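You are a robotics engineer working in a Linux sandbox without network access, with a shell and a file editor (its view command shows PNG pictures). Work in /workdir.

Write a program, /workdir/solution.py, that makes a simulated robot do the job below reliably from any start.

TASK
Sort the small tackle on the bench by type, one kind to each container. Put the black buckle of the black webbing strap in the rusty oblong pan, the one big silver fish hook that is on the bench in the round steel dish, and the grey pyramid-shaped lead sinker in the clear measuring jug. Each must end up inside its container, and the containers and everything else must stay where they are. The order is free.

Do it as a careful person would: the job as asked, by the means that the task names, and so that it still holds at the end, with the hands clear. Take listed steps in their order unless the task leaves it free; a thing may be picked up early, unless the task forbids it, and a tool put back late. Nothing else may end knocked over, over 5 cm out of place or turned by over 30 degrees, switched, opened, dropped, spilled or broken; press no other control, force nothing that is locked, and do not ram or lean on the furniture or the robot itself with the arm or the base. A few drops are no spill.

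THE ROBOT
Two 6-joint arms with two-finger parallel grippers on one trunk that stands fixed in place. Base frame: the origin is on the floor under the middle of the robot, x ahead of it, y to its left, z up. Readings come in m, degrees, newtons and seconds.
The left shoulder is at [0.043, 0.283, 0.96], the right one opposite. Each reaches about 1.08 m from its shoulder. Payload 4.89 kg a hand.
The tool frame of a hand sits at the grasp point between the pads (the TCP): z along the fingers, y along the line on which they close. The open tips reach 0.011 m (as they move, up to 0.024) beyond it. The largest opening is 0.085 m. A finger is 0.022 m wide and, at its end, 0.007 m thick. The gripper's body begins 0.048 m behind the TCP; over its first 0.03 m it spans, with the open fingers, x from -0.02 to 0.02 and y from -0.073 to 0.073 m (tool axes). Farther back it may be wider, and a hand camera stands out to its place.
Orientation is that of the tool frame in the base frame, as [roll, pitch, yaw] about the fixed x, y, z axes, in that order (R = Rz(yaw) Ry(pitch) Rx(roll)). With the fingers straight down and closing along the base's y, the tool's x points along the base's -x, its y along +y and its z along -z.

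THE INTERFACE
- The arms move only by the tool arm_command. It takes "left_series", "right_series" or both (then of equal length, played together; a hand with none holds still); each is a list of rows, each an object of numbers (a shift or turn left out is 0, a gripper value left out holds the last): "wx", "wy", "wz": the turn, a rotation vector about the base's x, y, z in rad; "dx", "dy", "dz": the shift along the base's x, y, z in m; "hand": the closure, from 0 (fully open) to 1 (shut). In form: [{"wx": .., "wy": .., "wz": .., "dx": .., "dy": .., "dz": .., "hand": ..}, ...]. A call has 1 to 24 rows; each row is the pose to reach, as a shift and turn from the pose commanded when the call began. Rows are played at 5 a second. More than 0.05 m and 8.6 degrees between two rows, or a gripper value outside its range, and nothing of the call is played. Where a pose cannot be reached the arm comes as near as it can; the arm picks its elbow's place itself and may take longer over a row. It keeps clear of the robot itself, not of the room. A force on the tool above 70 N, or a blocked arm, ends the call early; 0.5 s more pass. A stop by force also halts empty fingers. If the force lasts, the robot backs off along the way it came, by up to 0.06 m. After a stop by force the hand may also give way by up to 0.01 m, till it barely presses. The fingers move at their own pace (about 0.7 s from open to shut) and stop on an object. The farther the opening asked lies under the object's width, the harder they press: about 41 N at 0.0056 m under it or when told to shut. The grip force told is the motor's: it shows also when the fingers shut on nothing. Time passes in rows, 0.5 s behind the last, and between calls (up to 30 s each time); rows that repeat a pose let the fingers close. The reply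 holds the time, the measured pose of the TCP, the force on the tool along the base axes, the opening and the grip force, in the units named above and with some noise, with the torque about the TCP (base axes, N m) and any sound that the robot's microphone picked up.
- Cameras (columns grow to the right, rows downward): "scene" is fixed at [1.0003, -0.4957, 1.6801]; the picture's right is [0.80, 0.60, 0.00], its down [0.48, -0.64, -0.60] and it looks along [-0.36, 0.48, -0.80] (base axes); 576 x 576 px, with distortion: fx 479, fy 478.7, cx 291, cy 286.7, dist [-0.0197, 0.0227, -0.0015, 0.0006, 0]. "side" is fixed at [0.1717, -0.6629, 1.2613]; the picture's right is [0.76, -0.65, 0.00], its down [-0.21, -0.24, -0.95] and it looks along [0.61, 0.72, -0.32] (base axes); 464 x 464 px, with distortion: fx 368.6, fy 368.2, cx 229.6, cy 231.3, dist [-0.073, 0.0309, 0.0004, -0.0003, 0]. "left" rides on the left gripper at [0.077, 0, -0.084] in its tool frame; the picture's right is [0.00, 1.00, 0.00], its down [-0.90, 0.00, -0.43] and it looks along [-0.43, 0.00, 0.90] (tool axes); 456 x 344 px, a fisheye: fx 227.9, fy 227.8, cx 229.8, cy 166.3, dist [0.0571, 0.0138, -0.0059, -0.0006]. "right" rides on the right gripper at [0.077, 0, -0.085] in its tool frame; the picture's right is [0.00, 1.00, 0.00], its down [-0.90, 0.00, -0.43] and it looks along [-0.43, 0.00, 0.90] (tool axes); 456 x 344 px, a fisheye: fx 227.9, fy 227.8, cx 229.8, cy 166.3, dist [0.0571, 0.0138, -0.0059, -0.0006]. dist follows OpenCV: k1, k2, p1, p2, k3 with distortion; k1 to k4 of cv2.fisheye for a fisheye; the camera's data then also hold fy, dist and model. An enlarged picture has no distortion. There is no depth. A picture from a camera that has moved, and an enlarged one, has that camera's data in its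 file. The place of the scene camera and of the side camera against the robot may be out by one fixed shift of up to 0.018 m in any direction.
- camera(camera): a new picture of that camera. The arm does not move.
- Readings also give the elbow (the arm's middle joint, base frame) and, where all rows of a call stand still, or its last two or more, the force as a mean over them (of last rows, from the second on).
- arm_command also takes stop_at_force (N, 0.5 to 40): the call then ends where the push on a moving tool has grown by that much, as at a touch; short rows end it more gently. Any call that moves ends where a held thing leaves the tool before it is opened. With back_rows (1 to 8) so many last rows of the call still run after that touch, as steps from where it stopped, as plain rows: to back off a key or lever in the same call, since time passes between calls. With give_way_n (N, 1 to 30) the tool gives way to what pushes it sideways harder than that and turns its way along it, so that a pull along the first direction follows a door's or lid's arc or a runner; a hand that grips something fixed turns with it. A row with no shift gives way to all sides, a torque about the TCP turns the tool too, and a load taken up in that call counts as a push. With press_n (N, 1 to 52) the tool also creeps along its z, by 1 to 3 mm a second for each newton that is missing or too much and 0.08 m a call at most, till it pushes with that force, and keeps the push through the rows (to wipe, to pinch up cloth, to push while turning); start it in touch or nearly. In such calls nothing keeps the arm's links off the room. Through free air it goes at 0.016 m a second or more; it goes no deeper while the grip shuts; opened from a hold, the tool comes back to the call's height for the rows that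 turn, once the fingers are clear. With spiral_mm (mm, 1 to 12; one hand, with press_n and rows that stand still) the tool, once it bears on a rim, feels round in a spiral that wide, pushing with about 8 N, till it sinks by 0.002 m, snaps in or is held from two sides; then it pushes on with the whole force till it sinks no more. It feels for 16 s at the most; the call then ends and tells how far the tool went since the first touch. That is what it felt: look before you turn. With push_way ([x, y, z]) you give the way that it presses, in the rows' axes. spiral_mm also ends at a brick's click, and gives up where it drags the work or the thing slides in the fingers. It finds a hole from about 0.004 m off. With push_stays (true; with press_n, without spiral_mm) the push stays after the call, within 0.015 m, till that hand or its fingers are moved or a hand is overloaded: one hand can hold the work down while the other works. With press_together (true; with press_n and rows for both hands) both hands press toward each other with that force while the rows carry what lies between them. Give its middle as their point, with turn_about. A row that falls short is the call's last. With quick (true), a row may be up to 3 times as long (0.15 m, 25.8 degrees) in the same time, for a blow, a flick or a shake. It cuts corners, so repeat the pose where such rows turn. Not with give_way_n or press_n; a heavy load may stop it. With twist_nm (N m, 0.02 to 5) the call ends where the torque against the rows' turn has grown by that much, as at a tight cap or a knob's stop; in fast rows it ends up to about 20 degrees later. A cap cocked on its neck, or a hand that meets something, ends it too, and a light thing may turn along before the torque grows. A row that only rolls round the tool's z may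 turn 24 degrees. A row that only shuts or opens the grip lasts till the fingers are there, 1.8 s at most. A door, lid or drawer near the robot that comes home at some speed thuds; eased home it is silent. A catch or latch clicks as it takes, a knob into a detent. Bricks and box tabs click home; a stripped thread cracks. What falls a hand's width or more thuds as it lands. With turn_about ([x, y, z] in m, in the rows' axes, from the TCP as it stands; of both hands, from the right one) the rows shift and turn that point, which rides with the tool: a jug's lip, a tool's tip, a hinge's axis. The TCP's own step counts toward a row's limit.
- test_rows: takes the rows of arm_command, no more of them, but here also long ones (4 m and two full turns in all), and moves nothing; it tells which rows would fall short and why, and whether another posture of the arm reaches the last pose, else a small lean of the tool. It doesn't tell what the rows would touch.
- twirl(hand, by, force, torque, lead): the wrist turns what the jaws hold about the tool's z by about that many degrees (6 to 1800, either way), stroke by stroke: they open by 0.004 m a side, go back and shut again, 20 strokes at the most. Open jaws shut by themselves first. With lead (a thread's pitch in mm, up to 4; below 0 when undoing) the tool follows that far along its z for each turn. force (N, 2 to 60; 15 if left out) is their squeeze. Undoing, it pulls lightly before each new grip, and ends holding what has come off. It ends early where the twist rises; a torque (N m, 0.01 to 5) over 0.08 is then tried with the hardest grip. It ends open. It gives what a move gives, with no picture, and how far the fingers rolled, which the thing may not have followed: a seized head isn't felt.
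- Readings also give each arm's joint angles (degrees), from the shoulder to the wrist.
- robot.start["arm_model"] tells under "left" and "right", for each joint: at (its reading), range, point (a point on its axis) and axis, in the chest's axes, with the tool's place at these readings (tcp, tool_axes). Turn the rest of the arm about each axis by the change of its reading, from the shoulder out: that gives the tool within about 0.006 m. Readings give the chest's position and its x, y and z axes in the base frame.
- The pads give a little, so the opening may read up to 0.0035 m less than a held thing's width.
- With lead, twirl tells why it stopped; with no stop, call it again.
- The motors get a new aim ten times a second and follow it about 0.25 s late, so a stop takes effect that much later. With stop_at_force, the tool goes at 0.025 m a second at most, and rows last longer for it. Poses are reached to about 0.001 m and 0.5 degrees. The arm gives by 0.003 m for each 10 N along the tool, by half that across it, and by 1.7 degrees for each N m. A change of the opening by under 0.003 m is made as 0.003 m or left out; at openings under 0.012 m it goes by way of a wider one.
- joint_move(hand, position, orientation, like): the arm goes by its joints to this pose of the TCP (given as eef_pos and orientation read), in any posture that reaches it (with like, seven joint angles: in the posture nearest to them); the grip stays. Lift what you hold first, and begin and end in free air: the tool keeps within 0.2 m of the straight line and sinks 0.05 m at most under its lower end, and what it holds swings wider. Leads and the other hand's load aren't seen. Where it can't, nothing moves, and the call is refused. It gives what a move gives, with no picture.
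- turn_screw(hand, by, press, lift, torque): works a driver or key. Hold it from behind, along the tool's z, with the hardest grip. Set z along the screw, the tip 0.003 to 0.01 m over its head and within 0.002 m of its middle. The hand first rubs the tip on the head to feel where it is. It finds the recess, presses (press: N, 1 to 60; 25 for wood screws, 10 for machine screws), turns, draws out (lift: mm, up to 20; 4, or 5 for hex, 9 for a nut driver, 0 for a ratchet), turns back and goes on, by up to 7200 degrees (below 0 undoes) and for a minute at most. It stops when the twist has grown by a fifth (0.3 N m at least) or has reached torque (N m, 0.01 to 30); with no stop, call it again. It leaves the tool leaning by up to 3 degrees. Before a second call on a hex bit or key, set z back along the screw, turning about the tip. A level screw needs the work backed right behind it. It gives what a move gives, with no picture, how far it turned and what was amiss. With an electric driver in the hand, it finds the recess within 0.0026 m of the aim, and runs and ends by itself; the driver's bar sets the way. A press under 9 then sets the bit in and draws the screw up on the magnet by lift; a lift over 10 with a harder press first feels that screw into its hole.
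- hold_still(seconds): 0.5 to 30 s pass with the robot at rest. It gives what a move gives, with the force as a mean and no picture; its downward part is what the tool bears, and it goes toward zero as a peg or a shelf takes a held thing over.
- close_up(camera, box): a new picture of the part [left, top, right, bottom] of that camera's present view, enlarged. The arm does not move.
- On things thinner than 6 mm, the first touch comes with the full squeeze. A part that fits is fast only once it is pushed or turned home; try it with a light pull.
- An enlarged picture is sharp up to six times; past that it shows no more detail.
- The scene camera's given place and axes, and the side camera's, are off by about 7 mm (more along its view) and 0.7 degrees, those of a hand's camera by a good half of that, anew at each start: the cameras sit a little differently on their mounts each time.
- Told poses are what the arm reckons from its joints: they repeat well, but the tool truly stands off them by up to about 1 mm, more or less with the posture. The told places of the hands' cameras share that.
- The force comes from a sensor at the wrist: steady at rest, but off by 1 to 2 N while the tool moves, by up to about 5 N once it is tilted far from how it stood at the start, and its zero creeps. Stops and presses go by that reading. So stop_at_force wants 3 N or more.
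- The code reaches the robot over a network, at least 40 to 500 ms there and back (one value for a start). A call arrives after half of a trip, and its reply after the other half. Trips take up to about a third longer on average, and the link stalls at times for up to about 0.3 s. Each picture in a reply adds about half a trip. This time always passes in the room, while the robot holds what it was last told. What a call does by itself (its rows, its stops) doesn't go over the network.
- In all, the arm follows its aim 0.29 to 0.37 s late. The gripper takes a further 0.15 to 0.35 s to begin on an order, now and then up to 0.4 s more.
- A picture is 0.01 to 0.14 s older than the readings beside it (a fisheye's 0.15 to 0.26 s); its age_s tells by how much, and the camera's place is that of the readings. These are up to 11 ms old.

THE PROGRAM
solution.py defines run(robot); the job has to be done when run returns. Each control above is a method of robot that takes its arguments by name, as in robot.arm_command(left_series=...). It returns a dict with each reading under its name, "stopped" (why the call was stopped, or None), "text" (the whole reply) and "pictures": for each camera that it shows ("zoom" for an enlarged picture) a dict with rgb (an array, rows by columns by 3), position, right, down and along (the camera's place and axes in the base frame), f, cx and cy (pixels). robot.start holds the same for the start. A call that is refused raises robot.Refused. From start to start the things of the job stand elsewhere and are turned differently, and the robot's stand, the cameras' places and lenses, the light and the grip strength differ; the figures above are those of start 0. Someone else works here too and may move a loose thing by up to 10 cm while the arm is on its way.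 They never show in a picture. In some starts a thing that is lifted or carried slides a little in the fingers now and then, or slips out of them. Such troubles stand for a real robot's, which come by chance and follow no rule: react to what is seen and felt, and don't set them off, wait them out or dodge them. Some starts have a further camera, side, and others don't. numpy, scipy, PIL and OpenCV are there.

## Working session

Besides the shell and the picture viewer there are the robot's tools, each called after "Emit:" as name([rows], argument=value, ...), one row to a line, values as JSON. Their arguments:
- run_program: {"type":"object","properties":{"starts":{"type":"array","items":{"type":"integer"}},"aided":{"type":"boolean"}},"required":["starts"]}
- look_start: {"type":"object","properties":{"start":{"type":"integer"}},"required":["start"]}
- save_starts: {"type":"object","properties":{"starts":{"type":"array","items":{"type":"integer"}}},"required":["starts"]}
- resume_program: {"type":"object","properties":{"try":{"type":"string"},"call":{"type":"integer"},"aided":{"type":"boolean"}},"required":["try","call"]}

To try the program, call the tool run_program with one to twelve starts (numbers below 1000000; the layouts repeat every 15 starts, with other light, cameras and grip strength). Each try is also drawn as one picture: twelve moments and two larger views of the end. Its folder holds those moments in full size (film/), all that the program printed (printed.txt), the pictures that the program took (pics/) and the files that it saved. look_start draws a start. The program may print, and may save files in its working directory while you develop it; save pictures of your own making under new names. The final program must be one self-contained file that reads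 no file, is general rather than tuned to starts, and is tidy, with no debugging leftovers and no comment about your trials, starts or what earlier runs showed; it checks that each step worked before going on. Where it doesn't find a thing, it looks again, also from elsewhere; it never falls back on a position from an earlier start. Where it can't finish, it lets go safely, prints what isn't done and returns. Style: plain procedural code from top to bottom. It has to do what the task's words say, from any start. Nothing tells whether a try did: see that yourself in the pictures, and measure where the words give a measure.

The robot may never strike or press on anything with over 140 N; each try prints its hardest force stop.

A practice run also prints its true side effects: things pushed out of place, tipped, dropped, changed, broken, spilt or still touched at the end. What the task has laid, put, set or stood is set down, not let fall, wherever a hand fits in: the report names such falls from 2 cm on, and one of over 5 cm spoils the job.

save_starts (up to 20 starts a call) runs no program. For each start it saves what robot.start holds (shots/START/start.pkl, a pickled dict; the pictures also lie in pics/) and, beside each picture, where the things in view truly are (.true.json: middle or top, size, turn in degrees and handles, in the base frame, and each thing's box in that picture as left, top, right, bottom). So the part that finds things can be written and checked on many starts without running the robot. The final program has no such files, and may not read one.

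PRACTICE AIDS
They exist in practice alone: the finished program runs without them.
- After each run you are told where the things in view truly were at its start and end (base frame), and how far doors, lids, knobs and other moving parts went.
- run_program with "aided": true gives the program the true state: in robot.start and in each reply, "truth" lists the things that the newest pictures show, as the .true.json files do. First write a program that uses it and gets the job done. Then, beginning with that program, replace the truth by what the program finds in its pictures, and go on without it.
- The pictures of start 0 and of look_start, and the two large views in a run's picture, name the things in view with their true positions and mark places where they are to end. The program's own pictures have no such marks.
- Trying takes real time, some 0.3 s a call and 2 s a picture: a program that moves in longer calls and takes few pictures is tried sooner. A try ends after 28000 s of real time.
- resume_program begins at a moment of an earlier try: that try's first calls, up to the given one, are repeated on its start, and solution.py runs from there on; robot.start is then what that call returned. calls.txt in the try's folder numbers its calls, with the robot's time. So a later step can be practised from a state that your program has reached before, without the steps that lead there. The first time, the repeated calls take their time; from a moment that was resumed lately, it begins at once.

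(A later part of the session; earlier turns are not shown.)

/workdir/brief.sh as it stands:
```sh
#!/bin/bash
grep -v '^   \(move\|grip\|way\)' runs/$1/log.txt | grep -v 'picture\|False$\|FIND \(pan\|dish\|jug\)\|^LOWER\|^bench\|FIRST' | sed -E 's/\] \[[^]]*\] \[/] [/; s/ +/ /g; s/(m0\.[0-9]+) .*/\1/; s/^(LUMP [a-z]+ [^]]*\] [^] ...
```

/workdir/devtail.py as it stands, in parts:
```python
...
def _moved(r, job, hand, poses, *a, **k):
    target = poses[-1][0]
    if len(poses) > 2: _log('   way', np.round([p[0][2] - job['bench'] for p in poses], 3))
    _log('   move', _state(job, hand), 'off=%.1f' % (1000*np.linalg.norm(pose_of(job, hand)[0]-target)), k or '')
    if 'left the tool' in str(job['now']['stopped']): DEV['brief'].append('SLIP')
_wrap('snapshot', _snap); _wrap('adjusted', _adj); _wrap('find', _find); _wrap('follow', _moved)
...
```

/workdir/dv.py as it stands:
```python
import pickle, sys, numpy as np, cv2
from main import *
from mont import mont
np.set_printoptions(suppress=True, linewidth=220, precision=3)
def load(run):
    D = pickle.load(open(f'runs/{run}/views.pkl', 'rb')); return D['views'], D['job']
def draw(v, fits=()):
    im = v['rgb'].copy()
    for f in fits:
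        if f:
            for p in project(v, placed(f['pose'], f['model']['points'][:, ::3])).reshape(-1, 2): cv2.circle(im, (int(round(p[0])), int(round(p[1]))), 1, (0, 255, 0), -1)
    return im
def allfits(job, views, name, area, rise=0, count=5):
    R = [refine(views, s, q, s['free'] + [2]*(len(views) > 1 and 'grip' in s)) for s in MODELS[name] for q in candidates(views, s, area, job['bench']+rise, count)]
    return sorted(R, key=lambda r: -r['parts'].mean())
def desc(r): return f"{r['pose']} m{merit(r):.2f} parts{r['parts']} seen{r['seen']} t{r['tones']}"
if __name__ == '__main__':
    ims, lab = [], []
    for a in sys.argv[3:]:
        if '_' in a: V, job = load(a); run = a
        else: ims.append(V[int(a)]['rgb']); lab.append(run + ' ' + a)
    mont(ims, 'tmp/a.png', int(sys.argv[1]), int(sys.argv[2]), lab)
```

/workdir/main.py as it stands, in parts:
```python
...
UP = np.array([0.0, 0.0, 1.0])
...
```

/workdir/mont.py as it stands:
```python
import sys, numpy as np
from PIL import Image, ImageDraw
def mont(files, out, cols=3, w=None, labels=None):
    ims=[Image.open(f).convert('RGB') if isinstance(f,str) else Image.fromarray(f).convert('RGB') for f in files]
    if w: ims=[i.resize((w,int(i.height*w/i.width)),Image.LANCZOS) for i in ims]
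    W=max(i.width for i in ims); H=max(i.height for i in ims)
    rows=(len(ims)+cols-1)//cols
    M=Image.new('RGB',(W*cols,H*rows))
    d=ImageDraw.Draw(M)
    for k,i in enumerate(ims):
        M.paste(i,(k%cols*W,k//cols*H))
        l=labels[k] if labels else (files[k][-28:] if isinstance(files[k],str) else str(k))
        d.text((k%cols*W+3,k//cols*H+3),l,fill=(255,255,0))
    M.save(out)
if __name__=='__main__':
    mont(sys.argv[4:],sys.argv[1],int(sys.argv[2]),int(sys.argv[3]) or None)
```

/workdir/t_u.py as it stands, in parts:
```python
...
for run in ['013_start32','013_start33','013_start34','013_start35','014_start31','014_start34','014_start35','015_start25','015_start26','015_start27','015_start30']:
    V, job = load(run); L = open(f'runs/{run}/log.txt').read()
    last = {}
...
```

Emit:
run_program(starts=[21,22,23,24,28], aided=true)

```text
start 21: the program ran to its end; ended at 1192 s after 575 calls; force stops 0; side effects: none; picture: runs/016_start21/film.png
truly, at the start (base frame, m): strap buckle middle [0.483, 0.208, 0.808], turned -67.0 degrees; rusty loaf pan middle [0.523, -0.152, 0.832], turned 74.0 degrees; big fishing hook middle [0.468, 0.034, 0.805], turned -175.0 degrees; steel parts dish middle [0.862, 0.244, 0.825], turned -8.0 degrees; small lead pyramid sinker middle [0.47, 0.281, 0.812], turned -139.0 degrees; measuring jug middle [0.745, -0.256, 0.875], turned 156.0 degrees; blue tub lid middle [0.805, -0.071, 0.86], turned -94.0 degrees; white rinse tub middle [0.805, -0.071, 0.833], turned -94.0 degrees; black webbing strap middle [0.504, 0.183, 0.806], its own corners [[0.47, 0.261, 0.803], [0.454, 0.254, 0.803], [0.482, 0.19, 0.804], [0.479, 0.173, 0.804]], 88% lying open; degreaser bottle trigger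 middle [0.961, -0.068, 1.028], turned to -0.0 degrees (shut 0.0, open 20.0)
truly, at the end (base frame, m): strap buckle middle [0.503, -0.183, 0.809], turned 153.0 degrees; rusty loaf pan middle [0.522, -0.153, 0.832], turned 74.0 degrees; big fishing hook middle [0.821, 0.225, 0.836], turned -129.0 degrees; steel parts dish middle [0.862, 0.244, 0.825], turned -8.0 degrees; small lead pyramid sinker middle [0.591, -0.156, 0.81], turned 87.0 degrees; measuring jug middle [0.745, -0.256, 0.875], turned 156.0 degrees
truly, parts that move: degreaser bottle trigger turns from 0 (shut) to 20 (open) degrees: -0 at the start, -0 to -0 on the way, -0 at the end; drive head switch turns from 0 (shut) to 48 (open) degrees: -0 at the start, -0 to -0 on the way, -0 at the end; speed dial turns from 0 (shut) to 240 (open) degrees: 0 at the start, 0 to 0 on the way, 0 at the end; counter zero key slides from 0 (shut) to 2 (open) mm: -0 at the start, -0 to -0 on the way, -0 at the end; take-up switch turns from 0 (shut) to 48 (open) degrees: -0 at the start, -0 to -0 on the way, -0 at the end; tool drawer slides from 0 (shut) to 320 (open) mm: 0 at the start, 0 to 0 on the way, 0 at the end; power switch turns from 0 (shut) to 48 (open) degrees: -0 at the start, -0 to -0 on the way, -0 at the end; kitchen scale tare button slides from 0 (shut) to 2 (open) mm: -0 at the start, -0 to -0 on the way, -0 at the end
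Not done: the sinker is not found.
The hook lies in the dish.
The buckle lies in the pan.
DROP-s no-s*12 DROP-h*2 DROP-b slide miss DROP-b no-b*5 lump*2 no-b*5 lump*2 no-b*5 lump*2 no-b*5 DROP-s no-s*5 lump*2 miss no-s*2 miss no-s miss no-s*9 miss no-s*2 miss no-s*6 cpu 183

start 22: the program ran to its end; ended at 1240 s after 528 calls; force stops 0; side effects: none; picture: runs/016_start22/film.png
truly, at the start (base frame, m): strap buckle middle [0.772, 0.022, 0.812], turned 118.0 degrees; rusty loaf pan middle [0.597, 0.031, 0.836], turned -20.0 degrees; big fishing hook middle [0.58, 0.482, 0.809], turned -43.0 degrees; steel parts dish middle [0.798, 0.238, 0.827], turned 3.0 degrees; small lead pyramid sinker middle [0.663, 0.198, 0.817], turned -47.0 degrees; measuring jug middle [0.856, -0.299, 0.879], turned 5.0 degrees
truly, at the end (base frame, m): strap buckle middle [0.527, 0.04, 0.814], turned 144.0 degrees; rusty loaf pan middle [0.596, 0.032, 0.836], turned -20.0 degrees; big fishing hook middle [0.799, 0.231, 0.822], turned -119.0 degrees; steel parts dish middle [0.798, 0.238, 0.827], turned 3.0 degrees; small lead pyramid sinker middle [0.856, -0.29, 0.816], turned -62.0 degrees; measuring jug middle [0.855, -0.296, 0.879], turned 5.0 degrees
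truly, parts that move: drive head switch turns from 0 (shut) to 48 (open) degrees: -0 at the start, -0 to -0 on the way, -0 at the end; speed dial turns from 0 (shut) to 240 (open) degrees: 0 at the start, 0 to 0 on the way, 0 at the end; tool drawer slides from 0 (shut) to 320 (open) mm: 0 at the start, 0 to 0 on the way, 0 at the end; counter zero key slides from 0 (shut) to 2 (open) mm: -0 at the start, -0 to -0 on the way, -0 at the end; take-up switch turns from 0 (shut) to 48 (open) degrees: -0 at the start, -0 to -0 on the way, -0 at the end; power switch turns from 0 (shut) to 48 (open) degrees: -0 at the start, -0 to -0 on the way, -0 at the end; kitchen scale tare button slides from 0 (shut) to 2 (open) mm: -0 at the start, -0 to -0 on the way, -0 at the end; degreaser bottle trigger turns from 0 (shut) to 20 (open) degrees: -0 at the start, -0 to -0 on the way, -0 at the end
The sinker lies in the jug.
The hook lies in the dish.
Not done: the buckle is not found.
DROP-s no-s miss no-s DROP-s DROP-h*2 SLIP DROP-b no-b*5 lump*2 no-b*5 lump*2 no-b*4 miss no-b*4 slide miss no-b*3 miss no-b*28 cpu 256

start 23: the program ran to its end; ended at 948 s after 479 calls; force stops 0; side effects: sinker on the floor; picture: runs/016_start23/film.png
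truly, at the start (base frame, m): strap buckle middle [0.633, 0.209, 0.803], turned -166.0 degrees; rusty loaf pan middle [0.63, 0.001, 0.828], turned -83.0 degrees; big fishing hook middle [0.649, 0.292, 0.801], turned -142.0 degrees; steel parts dish middle [0.899, 0.25, 0.82], turned -93.0 degrees; small lead pyramid sinker middle [0.762, 0.23, 0.808], turned 69.0 degrees; measuring jug middle [0.835, -0.32, 0.871], turned 96.0 degrees; black webbing strap middle [0.605, 0.193, 0.802], its own corners [[0.688, 0.214, 0.799], [0.683, 0.232, 0.799], [0.615, 0.213, 0.8], [0.598, 0.219, 0.8]], 88% lying open
truly, at the end (base frame, m): strap buckle middle [0.621, 0.04, 0.805], turned 3.0 degrees; rusty loaf pan middle [0.631, 0.001, 0.828], turned -83.0 degrees; big fishing hook middle [0.898, 0.25, 0.815], turned -120.0 degrees; steel parts dish middle [0.899, 0.25, 0.82], turned -93.0 degrees; small lead pyramid sinker middle [0.503, -0.709, 0.003], turned 164.0 degrees; measuring jug middle [0.835, -0.32, 0.871], turned 96.0 degrees
truly, parts that move: drive head switch turns from 0 (shut) to 48 (open) degrees: -0 at the start, -0 to -0 on the way, -0 at the end; speed dial turns from 0 (shut) to 240 (open) degrees: 0 at the start, 0 to 0 on the way, 0 at the end; tool drawer slides from 0 (shut) to 320 (open) mm: 0 at the start, 0 to 0 on the way, 0 at the end; take-up switch turns from 0 (shut) to 48 (open) degrees: -0 at the start, -0 to -0 on the way, -0 at the end; counter zero key slides from 0 (shut) to 2 (open) mm: -0 at the start, -0 to -0 on the way, -0 at the end; power switch turns from 0 (shut) to 48 (open) degrees: -0 at the start, -0 to -0 on the way, -0 at the end; degreaser bottle trigger turns from 0 (shut) to 20 (open) degrees: -0 at the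 start, -0 to -0 on the way, -0 at the end; tackle drawer slides from 0 (shut) to 320 (open) mm: 0 at the start, 0 to 0 on the way, 0 at the end
Not done: the sinker is not found.
The hook lies in the dish.
The buckle left the hand in the pan, but is not made out there.
DROP-s no-s DROP-s no-s*11 lump miss no-s*6 DROP-h*2 miss slide miss DROP-b no-b*5 lump*2 no-b*5 lump*2 no-b*5 no-s*6 lump no-s*11 no-b*5 cpu 181

start 24: the program ran to its end; ended at 2081 s after 815 calls; force stops 0; side effects: none; picture: runs/016_start24/film.png
truly, at the start (base frame, m): strap buckle middle [0.643, 0.007, 0.812], turned -111.0 degrees; rusty loaf pan middle [0.511, -0.173, 0.835], turned 96.0 degrees; big fishing hook middle [0.531, 0.362, 0.81], turned 64.0 degrees; steel parts dish middle [0.755, 0.289, 0.828], turned 156.0 degrees; small lead pyramid sinker middle [0.465, 0.272, 0.817], turned 104.0 degrees; measuring jug middle [0.713, -0.209, 0.88], turned 175.0 degrees; drive head switch middle [0.783, 0.428, 0.898], turned to -0.0 degrees (shut 0.0, open 48.0); speed dial middle [0.79, 0.496, 0.889], turned to 0.0 degrees (shut 0.0, open 240.0); take-up switch middle [0.78, 0.563, 0.898], turned to -0.0 degrees (shut 0.0, open 48.0); counter zero key middle [0.851, 0.424, 0.879], slid to -0.0 (shut 0.0, open 0.002); black webbing strap middle [0.64, -0.026, 0.811], its own corners [[0.671, 0.054, 0.808], [0.654, 0.06, 0.808], [0.63, -0.005, 0.809], [0.615, -0.016, 0.809]], 87% lying open
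truly, at the end (base frame, m): 
truly, parts that move: drive head switch turns from 0 (shut) to 48 (open) degrees: -0 at the start, -0 to -0 on the way, -0 at the end; speed dial turns from 0 (shut) to 240 (open) degrees: 0 at the start, 0 to 0 on the way, 0 at the end; take-up switch turns from 0 (shut) to 48 (open) degrees: -0 at the start, -0 to -0 on the way, -0 at the end; counter zero key slides from 0 (shut) to 2 (open) mm: -0 at the start, -0 to -0 on the way, -0 at the end; tool drawer slides from 0 (shut) to 320 (open) mm: 0 at the start, 0 to 0 on the way, 0 at the end; power switch turns from 0 (shut) to 48 (open) degrees: -0 at the start, -0 to -0 on the way, -0 at the end; degreaser bottle trigger turns from 0 (shut) to 20 (open) degrees: -0 at the start, -0 to -0 on the way, -0 at the end; kitchen scale tare button slides from 0 (shut) to 2 (open) mm: -0 at the start, -0 to -0 on the way, -0 at the end
The sinker lies in the jug.
The hook lies in the dish.
Not done: the buckle is not found.
DROP-s no-s DROP-s no-s*2 miss no-s*2 miss no-s miss*4 no-s miss no-s*2 miss*2 no-s miss no-s miss*2 DROP-h*2 SLIP DROP-b*2 slide miss no-b*4 slide miss*2 no-b*3 miss no-b*12 no-s*2 miss no-s miss no-s lump no-s miss no-s*3 miss lump no-j*3 no-b*16 cpu 272

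start 28: the program ran to its end; ended at 1405 s after 575 calls; force stops 0; side effects: hook on the floor; hook was dropped, not set down; picture: runs/016_start28/film.png
truly, at the start (base frame, m): strap buckle middle [0.6, 0.089, 0.808], turned -25.0 degrees; rusty loaf pan middle [0.623, -0.188, 0.831], turned 57.0 degrees; big fishing hook middle [0.457, 0.27, 0.805], turned 104.0 degrees; steel parts dish middle [0.714, 0.313, 0.825], turned 26.0 degrees; small lead pyramid sinker middle [0.477, 0.122, 0.812], turned -86.0 degrees; measuring jug middle [0.857, -0.271, 0.875], turned -178.0 degrees; drive head switch middle [0.777, 0.428, 0.893], turned to -0.0 degrees (shut 0.0, open 48.0); speed dial middle [0.781, 0.496, 0.884], turned to 0.0 degrees (shut 0.0, open 240.0); black webbing strap middle [0.633, 0.083, 0.806], its own corners [[0.555, 0.119, 0.803], [0.548, 0.103, 0.803], [0.612, 0.074, 0.804], [0.621, 0.059, 0.804]], 88% lying open
truly, at the end (base frame, m): strap buckle middle [0.603, -0.222, 0.809], turned 110.0 degrees; rusty loaf pan middle [0.623, -0.188, 0.831], turned 57.0 degrees; big fishing hook middle [0.38, 0.281, 0.005], turned -153.0 degrees; steel parts dish middle [0.714, 0.313, 0.825], turned 26.0 degrees; small lead pyramid sinker middle [0.889, -0.286, 0.813], turned 135.0 degrees; measuring jug middle [0.857, -0.271, 0.875], turned -178.0 degrees
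truly, parts that move: drive head switch turns from 0 (shut) to 48 (open) degrees: -0 at the start, -0 to -0 on the way, -0 at the end; speed dial turns from 0 (shut) to 240 (open) degrees: 0 at the start, 0 to 0 on the way, 0 at the end; counter zero key slides from 0 (shut) to 2 (open) mm: -0 at the start, -0 to -0 on the way, -0 at the end; take-up switch turns from 0 (shut) to 48 (open) degrees: -0 at the start, -0 to -0 on the way, -0 at the end; tool drawer slides from 0 (shut) to 320 (open) mm: 0 at the start, 0 to 0 on the way, 0 at the end; power switch turns from 0 (shut) to 48 (open) degrees: -0 at the start, -0 to -0 on the way, -0 at the end; degreaser bottle trigger turns from 0 (shut) to 20 (open) degrees: -0 at the start, -0 to -0 on the way, -0 at the end; kitchen scale tare button slides from 0 (shut) to 2 (open) mm: -0 at the start, -0 to -0 on the way, -0 at the end
The sinker lies in the jug.
Not done: the hook is not found.
The buckle left the hand in the pan, but is not made out there.
DROP-s miss*2 lump miss DROP-s SLIP DROP-h*2 no-h*12 DROP-b miss slide miss lump DROP-b slide miss DROP-b no-b*5 lump*2 no-b*6 no-h*12 no-b*5 cpu 285
```

```bash
cd /workdir && cat > story.py <<'E'
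from dv import *
import re
NAMES = {'hook': 'big fishing hook', 'sinker': 'small lead pyramid sinker', 'buckle': 'strap buckle'}
run = sys.argv[1]; V, job = load(run); L = open(f'runs/{run}/log.txt').read().split('\n')
want = sys.argv[2:] or list(NAMES); out = []; cur = None; last = None; lastp = ''
def mm(x): return ','.join(str(int(round(float(a) * 1000))) for a in x)
for l in L:
    m = re.match(r'(FIND|LUMP) (hook|sinker|buckle) \[([\d, ]+)\] \[([^\]]*)\] (.*)', l)
    if l.startswith('   move'):
        lastp = mm(re.search(r'p=\[([^\]]*)\]', l).group(1).split())
        if cur in want and 'left the tool' in l: out.append(f'SLIP@{lastp}\n')
        if cur in want and 'force on the tool' in l: out.append('touch' + lastp.split(',')[-1])
    if m:
        cur = m.group(2); ids = [int(i) for i in m.group(3).split(',')]
        if cur not in want: continue
        t = [t for i in ids for t in V[i].get('truth') or [] if t['name'] == NAMES[cur]]
        if t and (last is None or np.linalg.norm(np.array(t[0]['centre']) - last) > 0.006):
            last = np.array(t[0]['centre']); out.append(f"<T {mm(last - job['bench'] * UP)} t{t[0]['tilt']}>")
        if m.group(1) == 'LUMP': out.append(f'L{ids[0]}:{mm(m.group(4).split())}')
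        elif m.group(5) == 'False': out.append(f'x{ids[0]}')
        else:
            q = re.match(r'\[([^\]]*)\] (m\S+)', m.group(5)); p = q.group(1).split()
            out.append(f"{ids[0]}:{mm(p[:3] if float(p[2]) > 0.01 else p[:2])}{q.group(2).replace('m0', 'm')}")
    elif cur in want:
        if l.startswith('DROPPED'): out.append(f'DROP@{lastp}\n')
        elif l.startswith('PICK'): out.append('GOT' if l.endswith('ok') else 'miss;')
        elif l.startswith('SLIDE True'): out.append('slide')
        elif l.startswith('GRASP'): out.append('G' + re.sub(r'[ .]+', ' ', l.split('] [')[1].split(']')[0]).strip().replace(' ', '/') + 'w' + l.split('.')[-1])
        elif l.startswith('PLACE') and l.endswith('True'): out.append('PLACED\n')
        elif l.startswith('SET_DOWN'): out.append('setdown\n')
        elif l.startswith('PUT_AWAY'): out.append('END\n')
s = ' '.join(out); s = re.sub(r'(x\d+)( x\d+)+ (x\d+)', r'\1..\3', s); print(run, s)
E
python story.py 016_start21 sinker hook; python story.py 016_start22 buckle; python story.py 016_start23 sinker;  python story.py 016_start24 sinker buckle; python story.py 016_start28 hook
```

```text
016_start21 <T 470,281,7 t4> 3:481,268m.70 <T 468,34,0 t0> 3:490,33m.56 <T 470,281,7 t4> 15:481,269m.72 16:481,268m.73 G180/0/131w019 touch21 GOT DROP@479,270,23
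 <T 557,209,20 t101> x18..x37 END
 <T 468,34,0 t0> 46:490,33m.56 47:491,33m.54 G180/0/94w073 touch9 GOT DROP@468,38,12
 <T 769,192,0 t0> 49:792,192m.69 50:792,192m.68 G-180/0/-176w004 touch22 GOT DROP@734,191,26
 <T 821,225,31 t28> 52:839,241m.63 END
 <T 590,225,5 t89> 99:575,220m.75 100:575,220m.74 G-180/0/-153w019 touch20 GOT DROP@577,221,22
 <T 591,-156,5 t89> x102..x106 L103:586,-148 L107:586,-168 G180/-17/164w02 touch31 miss; x112 113:501,-184m.61 x114 G-180/0/-178w018 touch29 miss; x116 117:500,-180m.57 G180/-17/163w019 touch25 miss; x123..x138 139:546,-200m.55 x140 G180/17/165w019 touch27 miss; x142 143:501,-179,60m.56 x144 G180/0/168w017 miss; x146..x151 END
 <T 821,225,31 t28> 160:838,239m.59 END

016_start22 <T 772,22,5 t0> 3:771,23m.70 42:772,23m.68 43:772,23m.67 G180/0/138w025 touch20 GOT DROP@772,22,22
 <T 764,-60,2 t180> x45..x49 L46:756,-50 L50:756,-50 G180/17/141w02 touch20 GOT touch30 setdown
 <T 657,-187,3 t175> x55..x59 L56:650,-188 L60:604,-206 G180/0/162w02 touch18 GOT touch27 PLACED
 <T 542,81,7 t175> x65..x67 68:485,-50m.60 x69 miss; x71..x73 74:583,65m.28 x75 G-180/0/-108w025 touch30 slide miss; <T 527,40,7 t175> x77..x79 80:488,-12m.61 G-180/0/-116w025 touch19 miss; x86..x105 END
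 x118..x136 137:517,430m.56 x145..x149 END

016_start23 <T 762,230,11 t4> 3:746,236m.74 15:746,235m.76 16:746,236m.76 G180/0/158w02 touch24 GOT touch26 setdown
 <T 615,-221,11 t4> 18:597,-221m.76 19:597,-220m.76 G180/0/179w02 touch24 GOT DROP@600,-220,26
 <T 681,-345,9 t89> x21 22:688,-361m.80 23:687,-360m.78 G180/0/119w02 touch24 GOT DROP@686,-358,26
 <T 503,-709,-794 t162> x25..x43 L40:556,-382 miss; x49..x54 END
 x109..x114 L114:588,-470 x122..x133 END

016_start24 <T 465,272,9 t4> 3:448,268m.73 <T 643,7,4 t0> 3:644,7m.62 <T 465,272,9 t4> 15:448,268m.74 16:448,268m.74 G-180/0/-166w02 touch23 GOT DROP@452,269,26
 <T 566,-71,7 t89> x18 19:584,-72m.75 20:584,-72m.59 G-180/-17/-178w02 touch26 GOT DROP@613,-53,33
 <T 750,-69,7 t89> x22 23:755,-86m.78 x24 miss; x26 27:755,-85m.64 x28 G-180/32/-173w052 touch20 miss; <T 752,-62,7 t89> x30 31:755,-80m.63 G-180/32/-178w052 miss; <T 755,-56,7 t89> 37:757,-73m.66 38:756,-73m.63 G180/32/177w05 touch21 miss; <T 758,-50,7 t89> 40:757,-68m.64 41:757,-68m.61 G180/32/175w045 touch22 miss; <T 763,-42,7 t89> 43:761,-60m.76 G-180/32/-171w048 touch18 miss; <T 763,-36,7 t89> 49:760,-54m.67 x50 G180/32/170w045 touch22 miss; x52 53:763,-49m.76 x54 G180/32/169w049 touch20 miss; <T 768,-26,7 t89> 56:765,-44m.77 G-180/32/-173w048 touch18 miss; <T 768,-19,7 t89> 62:766,-37m.75 x63 G180/32/168w047 touch21 miss; 65:766,-33m.70 x66 G-180/32/-172w045 touch19 miss; <T 768,-8,7 t89> 68:766,-26m.62 G180/32/171w045 touch22 miss; END
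 85:643,7m.66 86:644,7m.66 G-180/0/-110w025 touch22 GOT DROP@644,7,23
 88:559,-41m.40 89:559,-41m.41 G-180/0/-138w025 touch24 GOT DROP@576,-9,31
 91:516,-98m.60 92:516,-97m.61 G-180/0/-131w025 touch34 slide miss; x94..x96 97:417,-44m.57 x98 G180/0/94w025 slide miss; 100:425,-24m.60 G180/0/90w025 touch22 miss; x106..x108 109:410,-14,60m.57 110:425,-2m.56 G180/0/93w025 touch22 miss; x112..x131 END
 x140 141:768,-21m.70 x142 miss; 144:767,-21m.62 x145 G180/32/169w045 touch22 miss; x147 148:769,-16m.64 L149:536,-74 G-180/-17/-151w02 touch22 GOT PLACED
 x155 156:687,-145m.61 157:690,-145m.57 G180/17/102w017 touch25 miss; x159 x160 161:770,-15m.63 x162 G180/32/170w049 touch20 miss; 164:772,-9m.68 L165:662,-150 G180/17/110w02 touch21 GOT PLACED
 174:754,-242m.55 END
 x178..x196 197:959,463,60m.30 x205..x209 END

016_start28 <T 457,270,0 t0> 3:461,250m.62 42:461,250m.62 43:462,250m.63 G180/0/105w029 touch19 GOT DROP@462,254,20
 45:463,250m.65 46:462,250m.63 G180/0/107w029 touch19 GOT DROP@461,253,20
 <T 380,281,-800 t180> x48..x67 END
 x122..x141 END
```

```bash
cd /workdir && wc -l main.py && sed -n 1,330p main.py
```

```text
998 main.py
"""Sorts the tackle: the sinker into the jug, the hook into the dish and the strap's buckle into the pan.

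Everything is found by fitting outlines to the edges in the hand cameras' pictures.
Lengths are in metres and angles in radians, but the outlines are drawn in millimetres and degrees.
"""
from itertools import product

import cv2
import numpy as np
from scipy.ndimage import binary_dilation, maximum_filter1d
from scipy.optimize import least_squares, minimize
from scipy.spatial import cKDTree
from scipy.spatial.transform import Rotation

JOBS = (('sinker', 'jug'), ('hook', 'dish'), ('buckle', 'pan'))
CONTAINERS = [container for _, container in JOBS]
LUMP_AREAS = {'sinker': (0.00015, 0.0011), 'buckle': (0.0006, 0.006)}
ATTEMPTS = 14

UP = np.array([0.0, 0.0, 1.0])
FINGERS_DOWN = np.diag([-1.0, 1.0, -1.0])
ARM_BASE = {'left': np.array([0.06, 0.42]), 'right': np.array([0.06, -0.42])}
PARKED = {'left': np.array([0.36, 0.42, 1.2]), 'right': np.array([0.36, -0.42, 1.2])}
UPRIGHT_REACH = 0.90
FULL_GAP = 0.085
ROW = ('dx', 'dy', 'dz', 'wx', 'wy', 'wz')

WORK_AREA = (0.36, -0.50, 1.04, 0.64)
ROUGH_BENCH_HEIGHT = 0.80
TRAVEL_HEIGHT = 0.22
CARRY_HEIGHT = 0.07
OVER_RIM = 0.038
STRAP_LIFT = 0.29
SLIDE = 0.05
APPROACH = 0.13
TALL = 0.11
CALIBRATION_SPOT = {'left': (0.64, 0.30), 'right': (0.64, 0.05)}
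SURVEY_SPOTS = {'left': ((0.60, 0.20), (0.60, 0.46), (0.80, 0.44), (0.80, 0.20)),
                'right': ((0.58, -0.05), (0.79, -0.08), (0.79, -0.30), (0.58, -0.30))}
WIDE, MEDIUM, NEAR = [125, 0, 335, 200], [150, 40, 310, 200], [160, 0, 300, 140]


# Shapes

def unit(angle):
    return np.array([np.cos(angle), np.sin(angle)])


def arc(radius, start, end, z, middle=(0, 0)):
    return [(*(middle + radius * unit(a)), z) for a in np.radians(np.linspace(start, end, 25))]


def oblong(a, b, z):
    """The two halves of an oblong with round corners and bowed sides."""
    quarter = np.array([(1, 0, 1), (0.99, 0.7, 1), (0.965, 0.85, 1), (0.9, 0.95, 1), (0.5, 0.985, 1), (0, 1, 1)])
    half = np.r_[quarter, quarter[-2::-1] * (-1, 1, 1)] * (a, b, z)
    return [half, half * (1, -1, 1)]


def model(parts, inside, **facts):
    """A shape to look for: evenly spread points and tangents along each part of its outline, and points inside it."""
    points, tangents = [], []
    for line in parts:
        line = np.array(line, float) / 1000
        run = np.r_[0, np.cumsum(np.linalg.norm(np.diff(line, axis=0), axis=1))]
        cuts = np.array([np.interp(np.linspace(0, run[-1], 49), run, c) for c in line.T]).T
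        points.append((cuts[1:] + cuts[:-1]) / 2)
        tangents.append(np.diff(cuts, axis=0))
    return dict(facts, points=np.array(points), tangents=np.array(tangents), inside=np.array(inside, float) / 1000)


def hook_model(side):
    parts = [[(0, -13.2, 1), (25, -13.2, 1)], [(25, -13.2, 1), (49, -13.2, 1)], arc(13.1, 180, 270, 1),
             arc(13.1, 90, 180, 1), [(0, 13.2, 1), (15, 10.6, 1)], arc(3.3, 0, 360, 1, (52.4, -13.2))]
    return model([np.array(part) * (1, side, 1) for part in parts], [(x, -13.2 * side, 1) for x in range(0, 48, 4)],
                 level=0.001, cell=0.0008, turns=range(0, 360, 5), sizes=(0.95, 1.05), free=[0, 1, 3, 4],
                 least=0.45, tones=((-9, -0.95), (9, -0.08)), middle=0.021, slack=0.008, spare=-0.0012,
                 flats=((-10, 0), (-7, 9), (-7, -9), (50, -13.2 * side)),
                 grips=((4, 0, 0, 30), (21, -6.6 * side, 90, 70), (28, -13.2 * side, 0, 4)))


def sinker_model():
    parts = [[(-5.5, -10, 19.7), (32, -2.8, 5.4)], [(-5.5, 10, 19.7), (32, 2.8, 5.4)],
             [(-5.5, -10, 19.7), (-5.5, 10, 19.7)]]
    return model(parts, [(x, y * (9 - x / 5.2), 17.6 - 0.38 * x) for x in range(-2, 28, 4) for y in (-0.5, 0, 0.5)],
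                 level=0.015, cell=0.0008, turns=range(0, 360, 8), sizes=(0.95, 1.07), free=[0, 1, 3, 4],
                 least=0.54, tones=((-9, -0.95), (9, -0.15)), middle=0.012, slack=0.008, spare=0.001, flats=(),
                 grips=((2.5, 0, 0, 19), (19, 0, 90, 49)))


def buckle_model(face_up):
    """Face up the buckle shows its bars; face down only its sides show, beside the strap's short end."""
    if face_up:
        parts = [[(-13, y, 4), (13, 1.06 * y, 4)] for y in (-11.5, 11.5)]
        parts += [[(x, -10, 4), (x, 10, 4)] for x in (-13.2, -2.5, 3.3, 13)]
    else:
        parts = [[(-13, y, 4), (-13, 1.26 * y, 4), (13.3, 1.39 * y, 4), (13.3, y, 4)] for y in (-9, 9)]
        parts += [[(-15, y, 4), (-52.5, y, 4), (-52.5, 0, 4)] for y in (-9, 9)]
    return model(parts, [(x, y, 4) for x in range(-10, 11, 5) for y in range(-8, 9, 4)],
                 level=0.004, cell=0.0006, turns=range(0, 360, 10 if face_up else 5), sizes=(1.0,), free=[0, 1, 3],
                 least=0.26 if face_up else 0.55, tones=((-9, -0.95), (0.4, -0.15)), middle=0, slack=0.008, spare=-0.001,
                 flats=((0, 0), (8, 0), (-8, 0), (0, 6), (0, -6)), grips=((0, 0, 0, 25), (0, 0, 90, 27)))


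def pan_model():
    return model(oblong(114.5, 62, 57) + oblong(104.5, 55.5, 57), np.concatenate(oblong(97, 48, 30)),
                 level=0.057, cell=0.0016, turns=range(0, 180, 3), sizes=(0.96, 1.0, 1.04), free=[0, 1, 3, 4, 5],
                 least=0.44, tones=((-9, -0.48), (-0.2, 9)), room=(0.1, 0.048), roundness=8, floor=0.003, release=0.03, reach=0.94)


def dish_model():
    return model([arc(73.5, 0, 180, 42), arc(73.5, 180, 360, 42), arc(62, 0, 360, 14)], arc(35, 0, 360, 14),
                 level=0.042, cell=0.0014, turns=(0,), sizes=np.arange(0.88, 1.13, 0.03), free=[0, 1, 4],
                 least=0.5, tones=((-9, -0.95), (9, -0.15)), room=(0.062, 0.062), roundness=2, floor=0.014, release=0.037, reach=0.94)


def jug_model():
    halves = [[(96, 9 * side, 131)] + arc(59, 9 * side, 125 * side, 145) + [(-69, 9 * side, 145), (-71, 0, 145)]
              for side in (1, -1)]
    return model(halves + [arc(48, 0, 360, 2)], arc(35, 0, 360, 2),
                 level=0.145, cell=0.0012, turns=range(0, 360, 6), sizes=(0.95, 1.0, 1.05), free=[0, 1, 3, 4],
                 least=0.38, tones=((-9, -0.45), (9, 9)), room=(0.05, 0.05), roundness=2, floor=0.002, release=0.109, reach=0.86)


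MODELS = {'dish': [dish_model()], 'pan': [pan_model()], 'jug': [jug_model()],
          'sinker': [sinker_model()], 'hook': [hook_model(1), hook_model(-1)], 'buckle': [buckle_model(True), buckle_model(False)]}


def placed(pose, points):
    """Points of a model at pose: x, y, z, yaw, size and relative width."""
    x, y, z, yaw, size, width = pose
    c, s = unit(yaw)
    return (np.asarray(points) * size * (1, width, 1)) @ np.array([[c, s, 0], [-s, c, 0], [0, 0, 1]]) + (x, y, z)


def middle_of(fit):
    return placed(fit['pose'], (fit['model'].get('middle', 0), 0, 0))


def outline_of(fit):
    return placed(fit['pose'], fit['model']['points'].reshape(-1, 3))


def lies_in(job, point, container):
    if container not in job['found']:
        return False
    shape, (x, y, _, yaw, size, _) = (job['found'][container][key] for key in ('model', 'pose'))
    local = np.array([unit(yaw), unit(yaw + np.pi / 2)]) @ (point[:2] - (x, y)) / size
    return np.linalg.norm(local / shape['room'], shape['roundness']) < 1


# Camera geometry

def corrected(view, fix):
    """The view with its camera shifted and turned on its mount by fix."""
    return dict(view, position=view['position'] + fix[:3] @ view['axes'],
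                axes=Rotation.from_rotvec(fix[3:]).as_matrix() @ view['axes'])


def project(view, points):
    local = (points - view['position']) @ view['axes'].T
    return local[..., :2] / np.maximum(local[..., 2:], 1e-3) * view['f'] + view['centre']


def on_plane(view, pixels, z):
    rays = np.c_[(pixels - view['centre']) / view['f'], np.ones(len(pixels))] @ view['axes']
    return view['position'][:2] + rays[:, :2] * (z - view['position'][2]) / rays[:, 2:]


def shared_marks(views, z):
    """For each two views, the pixels of the marks in the wood that both show."""
    sift = cv2.SIFT_create(1200, contrastThreshold=0.01)
    marks, pairs = [], []
    for index, view in enumerate(views):
        grey = np.log(view['rgb'].mean(2).astype(np.float32) + 10)
        detail = np.clip(128 + 400 * (grey - cv2.GaussianBlur(grey, (0, 0), 12)), 0, 255)
        points, looks = sift.detectAndCompute(detail.astype(np.uint8), None)
        if len(points) < 10:
            continue
        pixels = np.array([point.pt for point in points])
        for other, other_pixels, other_looks in marks:
            matches = [(m.queryIdx, m.trainIdx) for m, n in cv2.BFMatcher().knnMatch(looks, other_looks, 2)
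                       if m.distance < 0.8 * n.distance]
            ours, theirs = np.array(matches, int).reshape(-1, 2).T
            a, b = pixels[ours], other_pixels[theirs]
            near = np.linalg.norm(on_plane(view, a, z) - on_plane(views[other], b, z), axis=1) < 0.04
            if near.sum() >= 10:
                pairs.append((index, other, a[near], b[near]))
        marks.append((index, pixels, looks))
    return pairs


def calibration(views, z):
    """How each hand camera sits on its mount, and the bench's height, so that the views agree on the wood."""
    pairs = shared_marks(views, z)
    likely = np.tile([0.003, 0.003, 0.006, 0.005, 0.005, 0.005], 2)

    def gaps(x):
        fixed = [corrected(view, x[:6] if view['hand'] == 'left' else x[6:12]) for view in views]
        return np.concatenate([on_plane(fixed[i], a, x[12]) - on_plane(fixed[j], b, x[12]) for i, j, a, b in pairs])

    if not pairs:
        return None
    share = np.concatenate([np.full(len(a), min(1, 40 / len(a))) for _, _, a, _ in pairs])
    x = np.r_[np.zeros(12), z]
    for spread in (0.012, 0.006, 0.003, 0.002, 0.001, 0.001):
        weight = np.sqrt(share)[:, None] / (1 + (gaps(x) ** 2).sum(1, keepdims=True) / spread ** 2) / 0.001
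        x = least_squares(lambda x: np.r_[(gaps(x) * weight).ravel(), x[:12] / likely], x, x_scale=0.01).x
    return {'left': x[:6], 'right': x[6:12]}, x[12]


# Finding shapes in pictures

def tones_of(rgb):
    """Lightness and warmth of each pixel."""
    logs = np.log(rgb.astype(np.float32) + 8)
    return np.stack([logs.mean(-1), logs[..., 0] - logs[..., 2]], -1)


def top_view(view, area, z, cell):
    """The view laid on the level z over area (x0, y0, x1, y1): its tones against the wood's, and its edges."""
    x, y = np.meshgrid(np.arange(area[0], area[2], cell), np.arange(area[1], area[3], cell), indexing='ij')
    pixels = project(view, np.dstack([x, y, np.full_like(x, z)])).astype(np.float32)
    picture = view['rgb'].astype(np.float32)
    shrink = cell * view['f'] / (view['position'][2] - z)
    if shrink > 1.2:
        picture = cv2.GaussianBlur(picture, (0, 0), 0.4 * shrink)
    flat = cv2.remap(picture, pixels, None, cv2.INTER_LINEAR, borderMode=cv2.BORDER_REPLICATE)
    last_row = min(picture.shape[0], project(view, view['fingertips'])[1])
    seen = ((pixels > 3) & (pixels < (picture.shape[1] - 4, last_row - 4))).all(2)
    tones = tones_of(flat) - view['wood']
    smooth = cv2.GaussianBlur(tones, (0, 0), 0.7) * np.float32([1, 1.5])
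    field = ((cv2.Sobel(smooth, cv2.CV_32F, 0, 1) + 1j * cv2.Sobel(smooth, cv2.CV_32F, 1, 0)) ** 2).sum(2) / 64
    grain = cv2.GaussianBlur(np.minimum(np.abs(field), 0.01), (0, 0), 6)
    field = field / (np.abs(field) + 0.012 ** 2 + 0.3 * grain) * seen
    return {'tones': tones, 'edges': np.dstack([field.real, field.imag]).astype(np.float32),
            'seen': seen.astype(np.float32), 'eye': view['position'], 'corner': np.array(area[:2]), 'z': z, 'cell': cell}


def around(point, half):
    return point[0] - half, point[1] - half, point[0] + half, point[1] + half


def cells(sheet, points):
    rays = points - sheet['eye']
    flat = sheet['eye'][:2] + rays[..., :2] * (sheet['z'] - sheet['eye'][2]) / rays[..., 2:]
    return (flat - sheet['corner']) / sheet['cell']


def sample(layer, at):
    return cv2.remap(layer, at[..., ::-1].astype(np.float32), None, cv2.INTER_LINEAR)


def edge_directions(tangents):
    angle = 2 * np.arctan2(tangents[..., 1], tangents[..., 0])
    return -np.stack([np.cos(angle), np.sin(angle)], -1)


def agreement(sheets, layers, shape, pose):
    """For each part of the outline, how well edges follow it (1 at best), and how much of it is in view."""
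    points, ahead = placed(pose, shape['points']), placed(pose, shape['points'] + shape['tangents'])
    total = seen = 0
    for sheet, layer in zip(sheets, layers):
        at = cells(sheet, points)
        shown = sample(sheet['seen'], at)
        total = total + shown * (sample(layer, at) * edge_directions(cells(sheet, ahead) - at)).sum(2)
        seen = seen + shown
    return total.sum(1) / (seen.sum(1) + 2), np.minimum(seen, 1).mean(1)


def radius_of(shape):
    return np.linalg.norm(shape['points'][..., :2], axis=-1).max()


def candidates(views, shape, area, z, count):
    """The best poses for the shape in area, found by sliding its outline over the views' joined edges."""
    cell = shape['cell']
    half = int(radius_of(shape) * max(shape['sizes']) / (2 * cell)) + 1
    padded = np.array(area) + 2 * cell * half * np.array([-1, -1, 1, 1])
    field = seen = 0
    for view in views:
        sheet = top_view(view, padded, z + shape['level'], cell)
        field, seen = field + sheet['edges'], seen + sheet['seen']
    field = field / np.maximum(seen, 1)[..., None]
    field = (cv2.GaussianBlur(field, (0, 0), 1.6) - 0.7 * cv2.GaussianBlur(field, (0, 0), 7))[::2, ::2]
    level = np.abs(shape['points'][..., 2].mean(1) - shape['level']) < 0.02
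    options = [(yaw, size, 1) for yaw in np.radians(shape['turns']) for size in shape['sizes']]
    best, which = -np.inf, 0
    for index, option in enumerate(options):
        pose = (0, 0, 0, *option)
        at = np.rint(placed(pose, shape['points'][level])[..., :2].reshape(-1, 2) / (2 * cell)).astype(int)
        stencil = np.zeros((2 * half + 1, 2 * half + 1, 2), np.float32)
        np.add.at(stencil, tuple((at + half).T), edge_directions(placed(pose, shape['tangents'][level])).reshape(-1, 2))
        score = cv2.matchTemplate(field, stencil, cv2.TM_CCORR)
        best, which = np.maximum(best, score), np.where(score > best, index, which)
    poses = []
    for _ in range(count):
        i, j = np.unravel_index(best.argmax(), best.shape)
        poses.append(np.array([area[0] + 2 * cell * i, area[1] + 2 * cell * j, z, *options[which[i, j]]]))
        cv2.circle(best, (int(j), int(i)), 6, float(best.min()), -1)
    return poses


def strain(pose):
    return 2 * (pose[4] - 1) ** 2 + 6 * (pose[5] - 1) ** 2


def refine(views, shape, pose, free):
    """Fits the outline to the edges in the views, varying the entries free of its pose."""
    cell, radius = shape['cell'], radius_of(shape)
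    area = around(pose, 1.25 * radius + 0.5 * shape['level'] + 0.015)
    sheets = [top_view(view, area, pose[2] + shape['level'], cell) for view in views]
    sheets = [sheet for sheet in sheets if sheet['seen'].any()] or sheets[:1]
    moves = np.diag([cell, cell, 0, cell / radius, cell / radius, cell / radius])[free]

    def cost(x):
        trial = pose + x @ moves
        return strain(trial) - agreement(sheets, layers, shape, trial)[0].mean()

    x = np.zeros(len(free))
    for blur in (2.5, 1.2):
        layers = [cv2.GaussianBlur(sheet['edges'], (0, 0), blur) for sheet in sheets]
        simplex = x + np.r_[np.zeros((1, len(x))), blur * np.eye(len(x))]
        x = minimize(cost, x, method='Nelder-Mead', options={'initial_simplex': simplex, 'xatol': 0.1, 'fatol': 0.002}).x
    pose = pose + x @ moves
    parts, seen = agreement(sheets, layers, shape, pose)
    inside = placed(pose, shape['inside'])[None]
    tones = np.concatenate([sample(sheet['tones'], cells(sheet, inside))[sample(sheet['seen'], cells(sheet, inside)) > 0.99]
                            for sheet in sheets])
    return {'model': shape, 'pose': pose, 'parts': parts, 'seen': seen,
```

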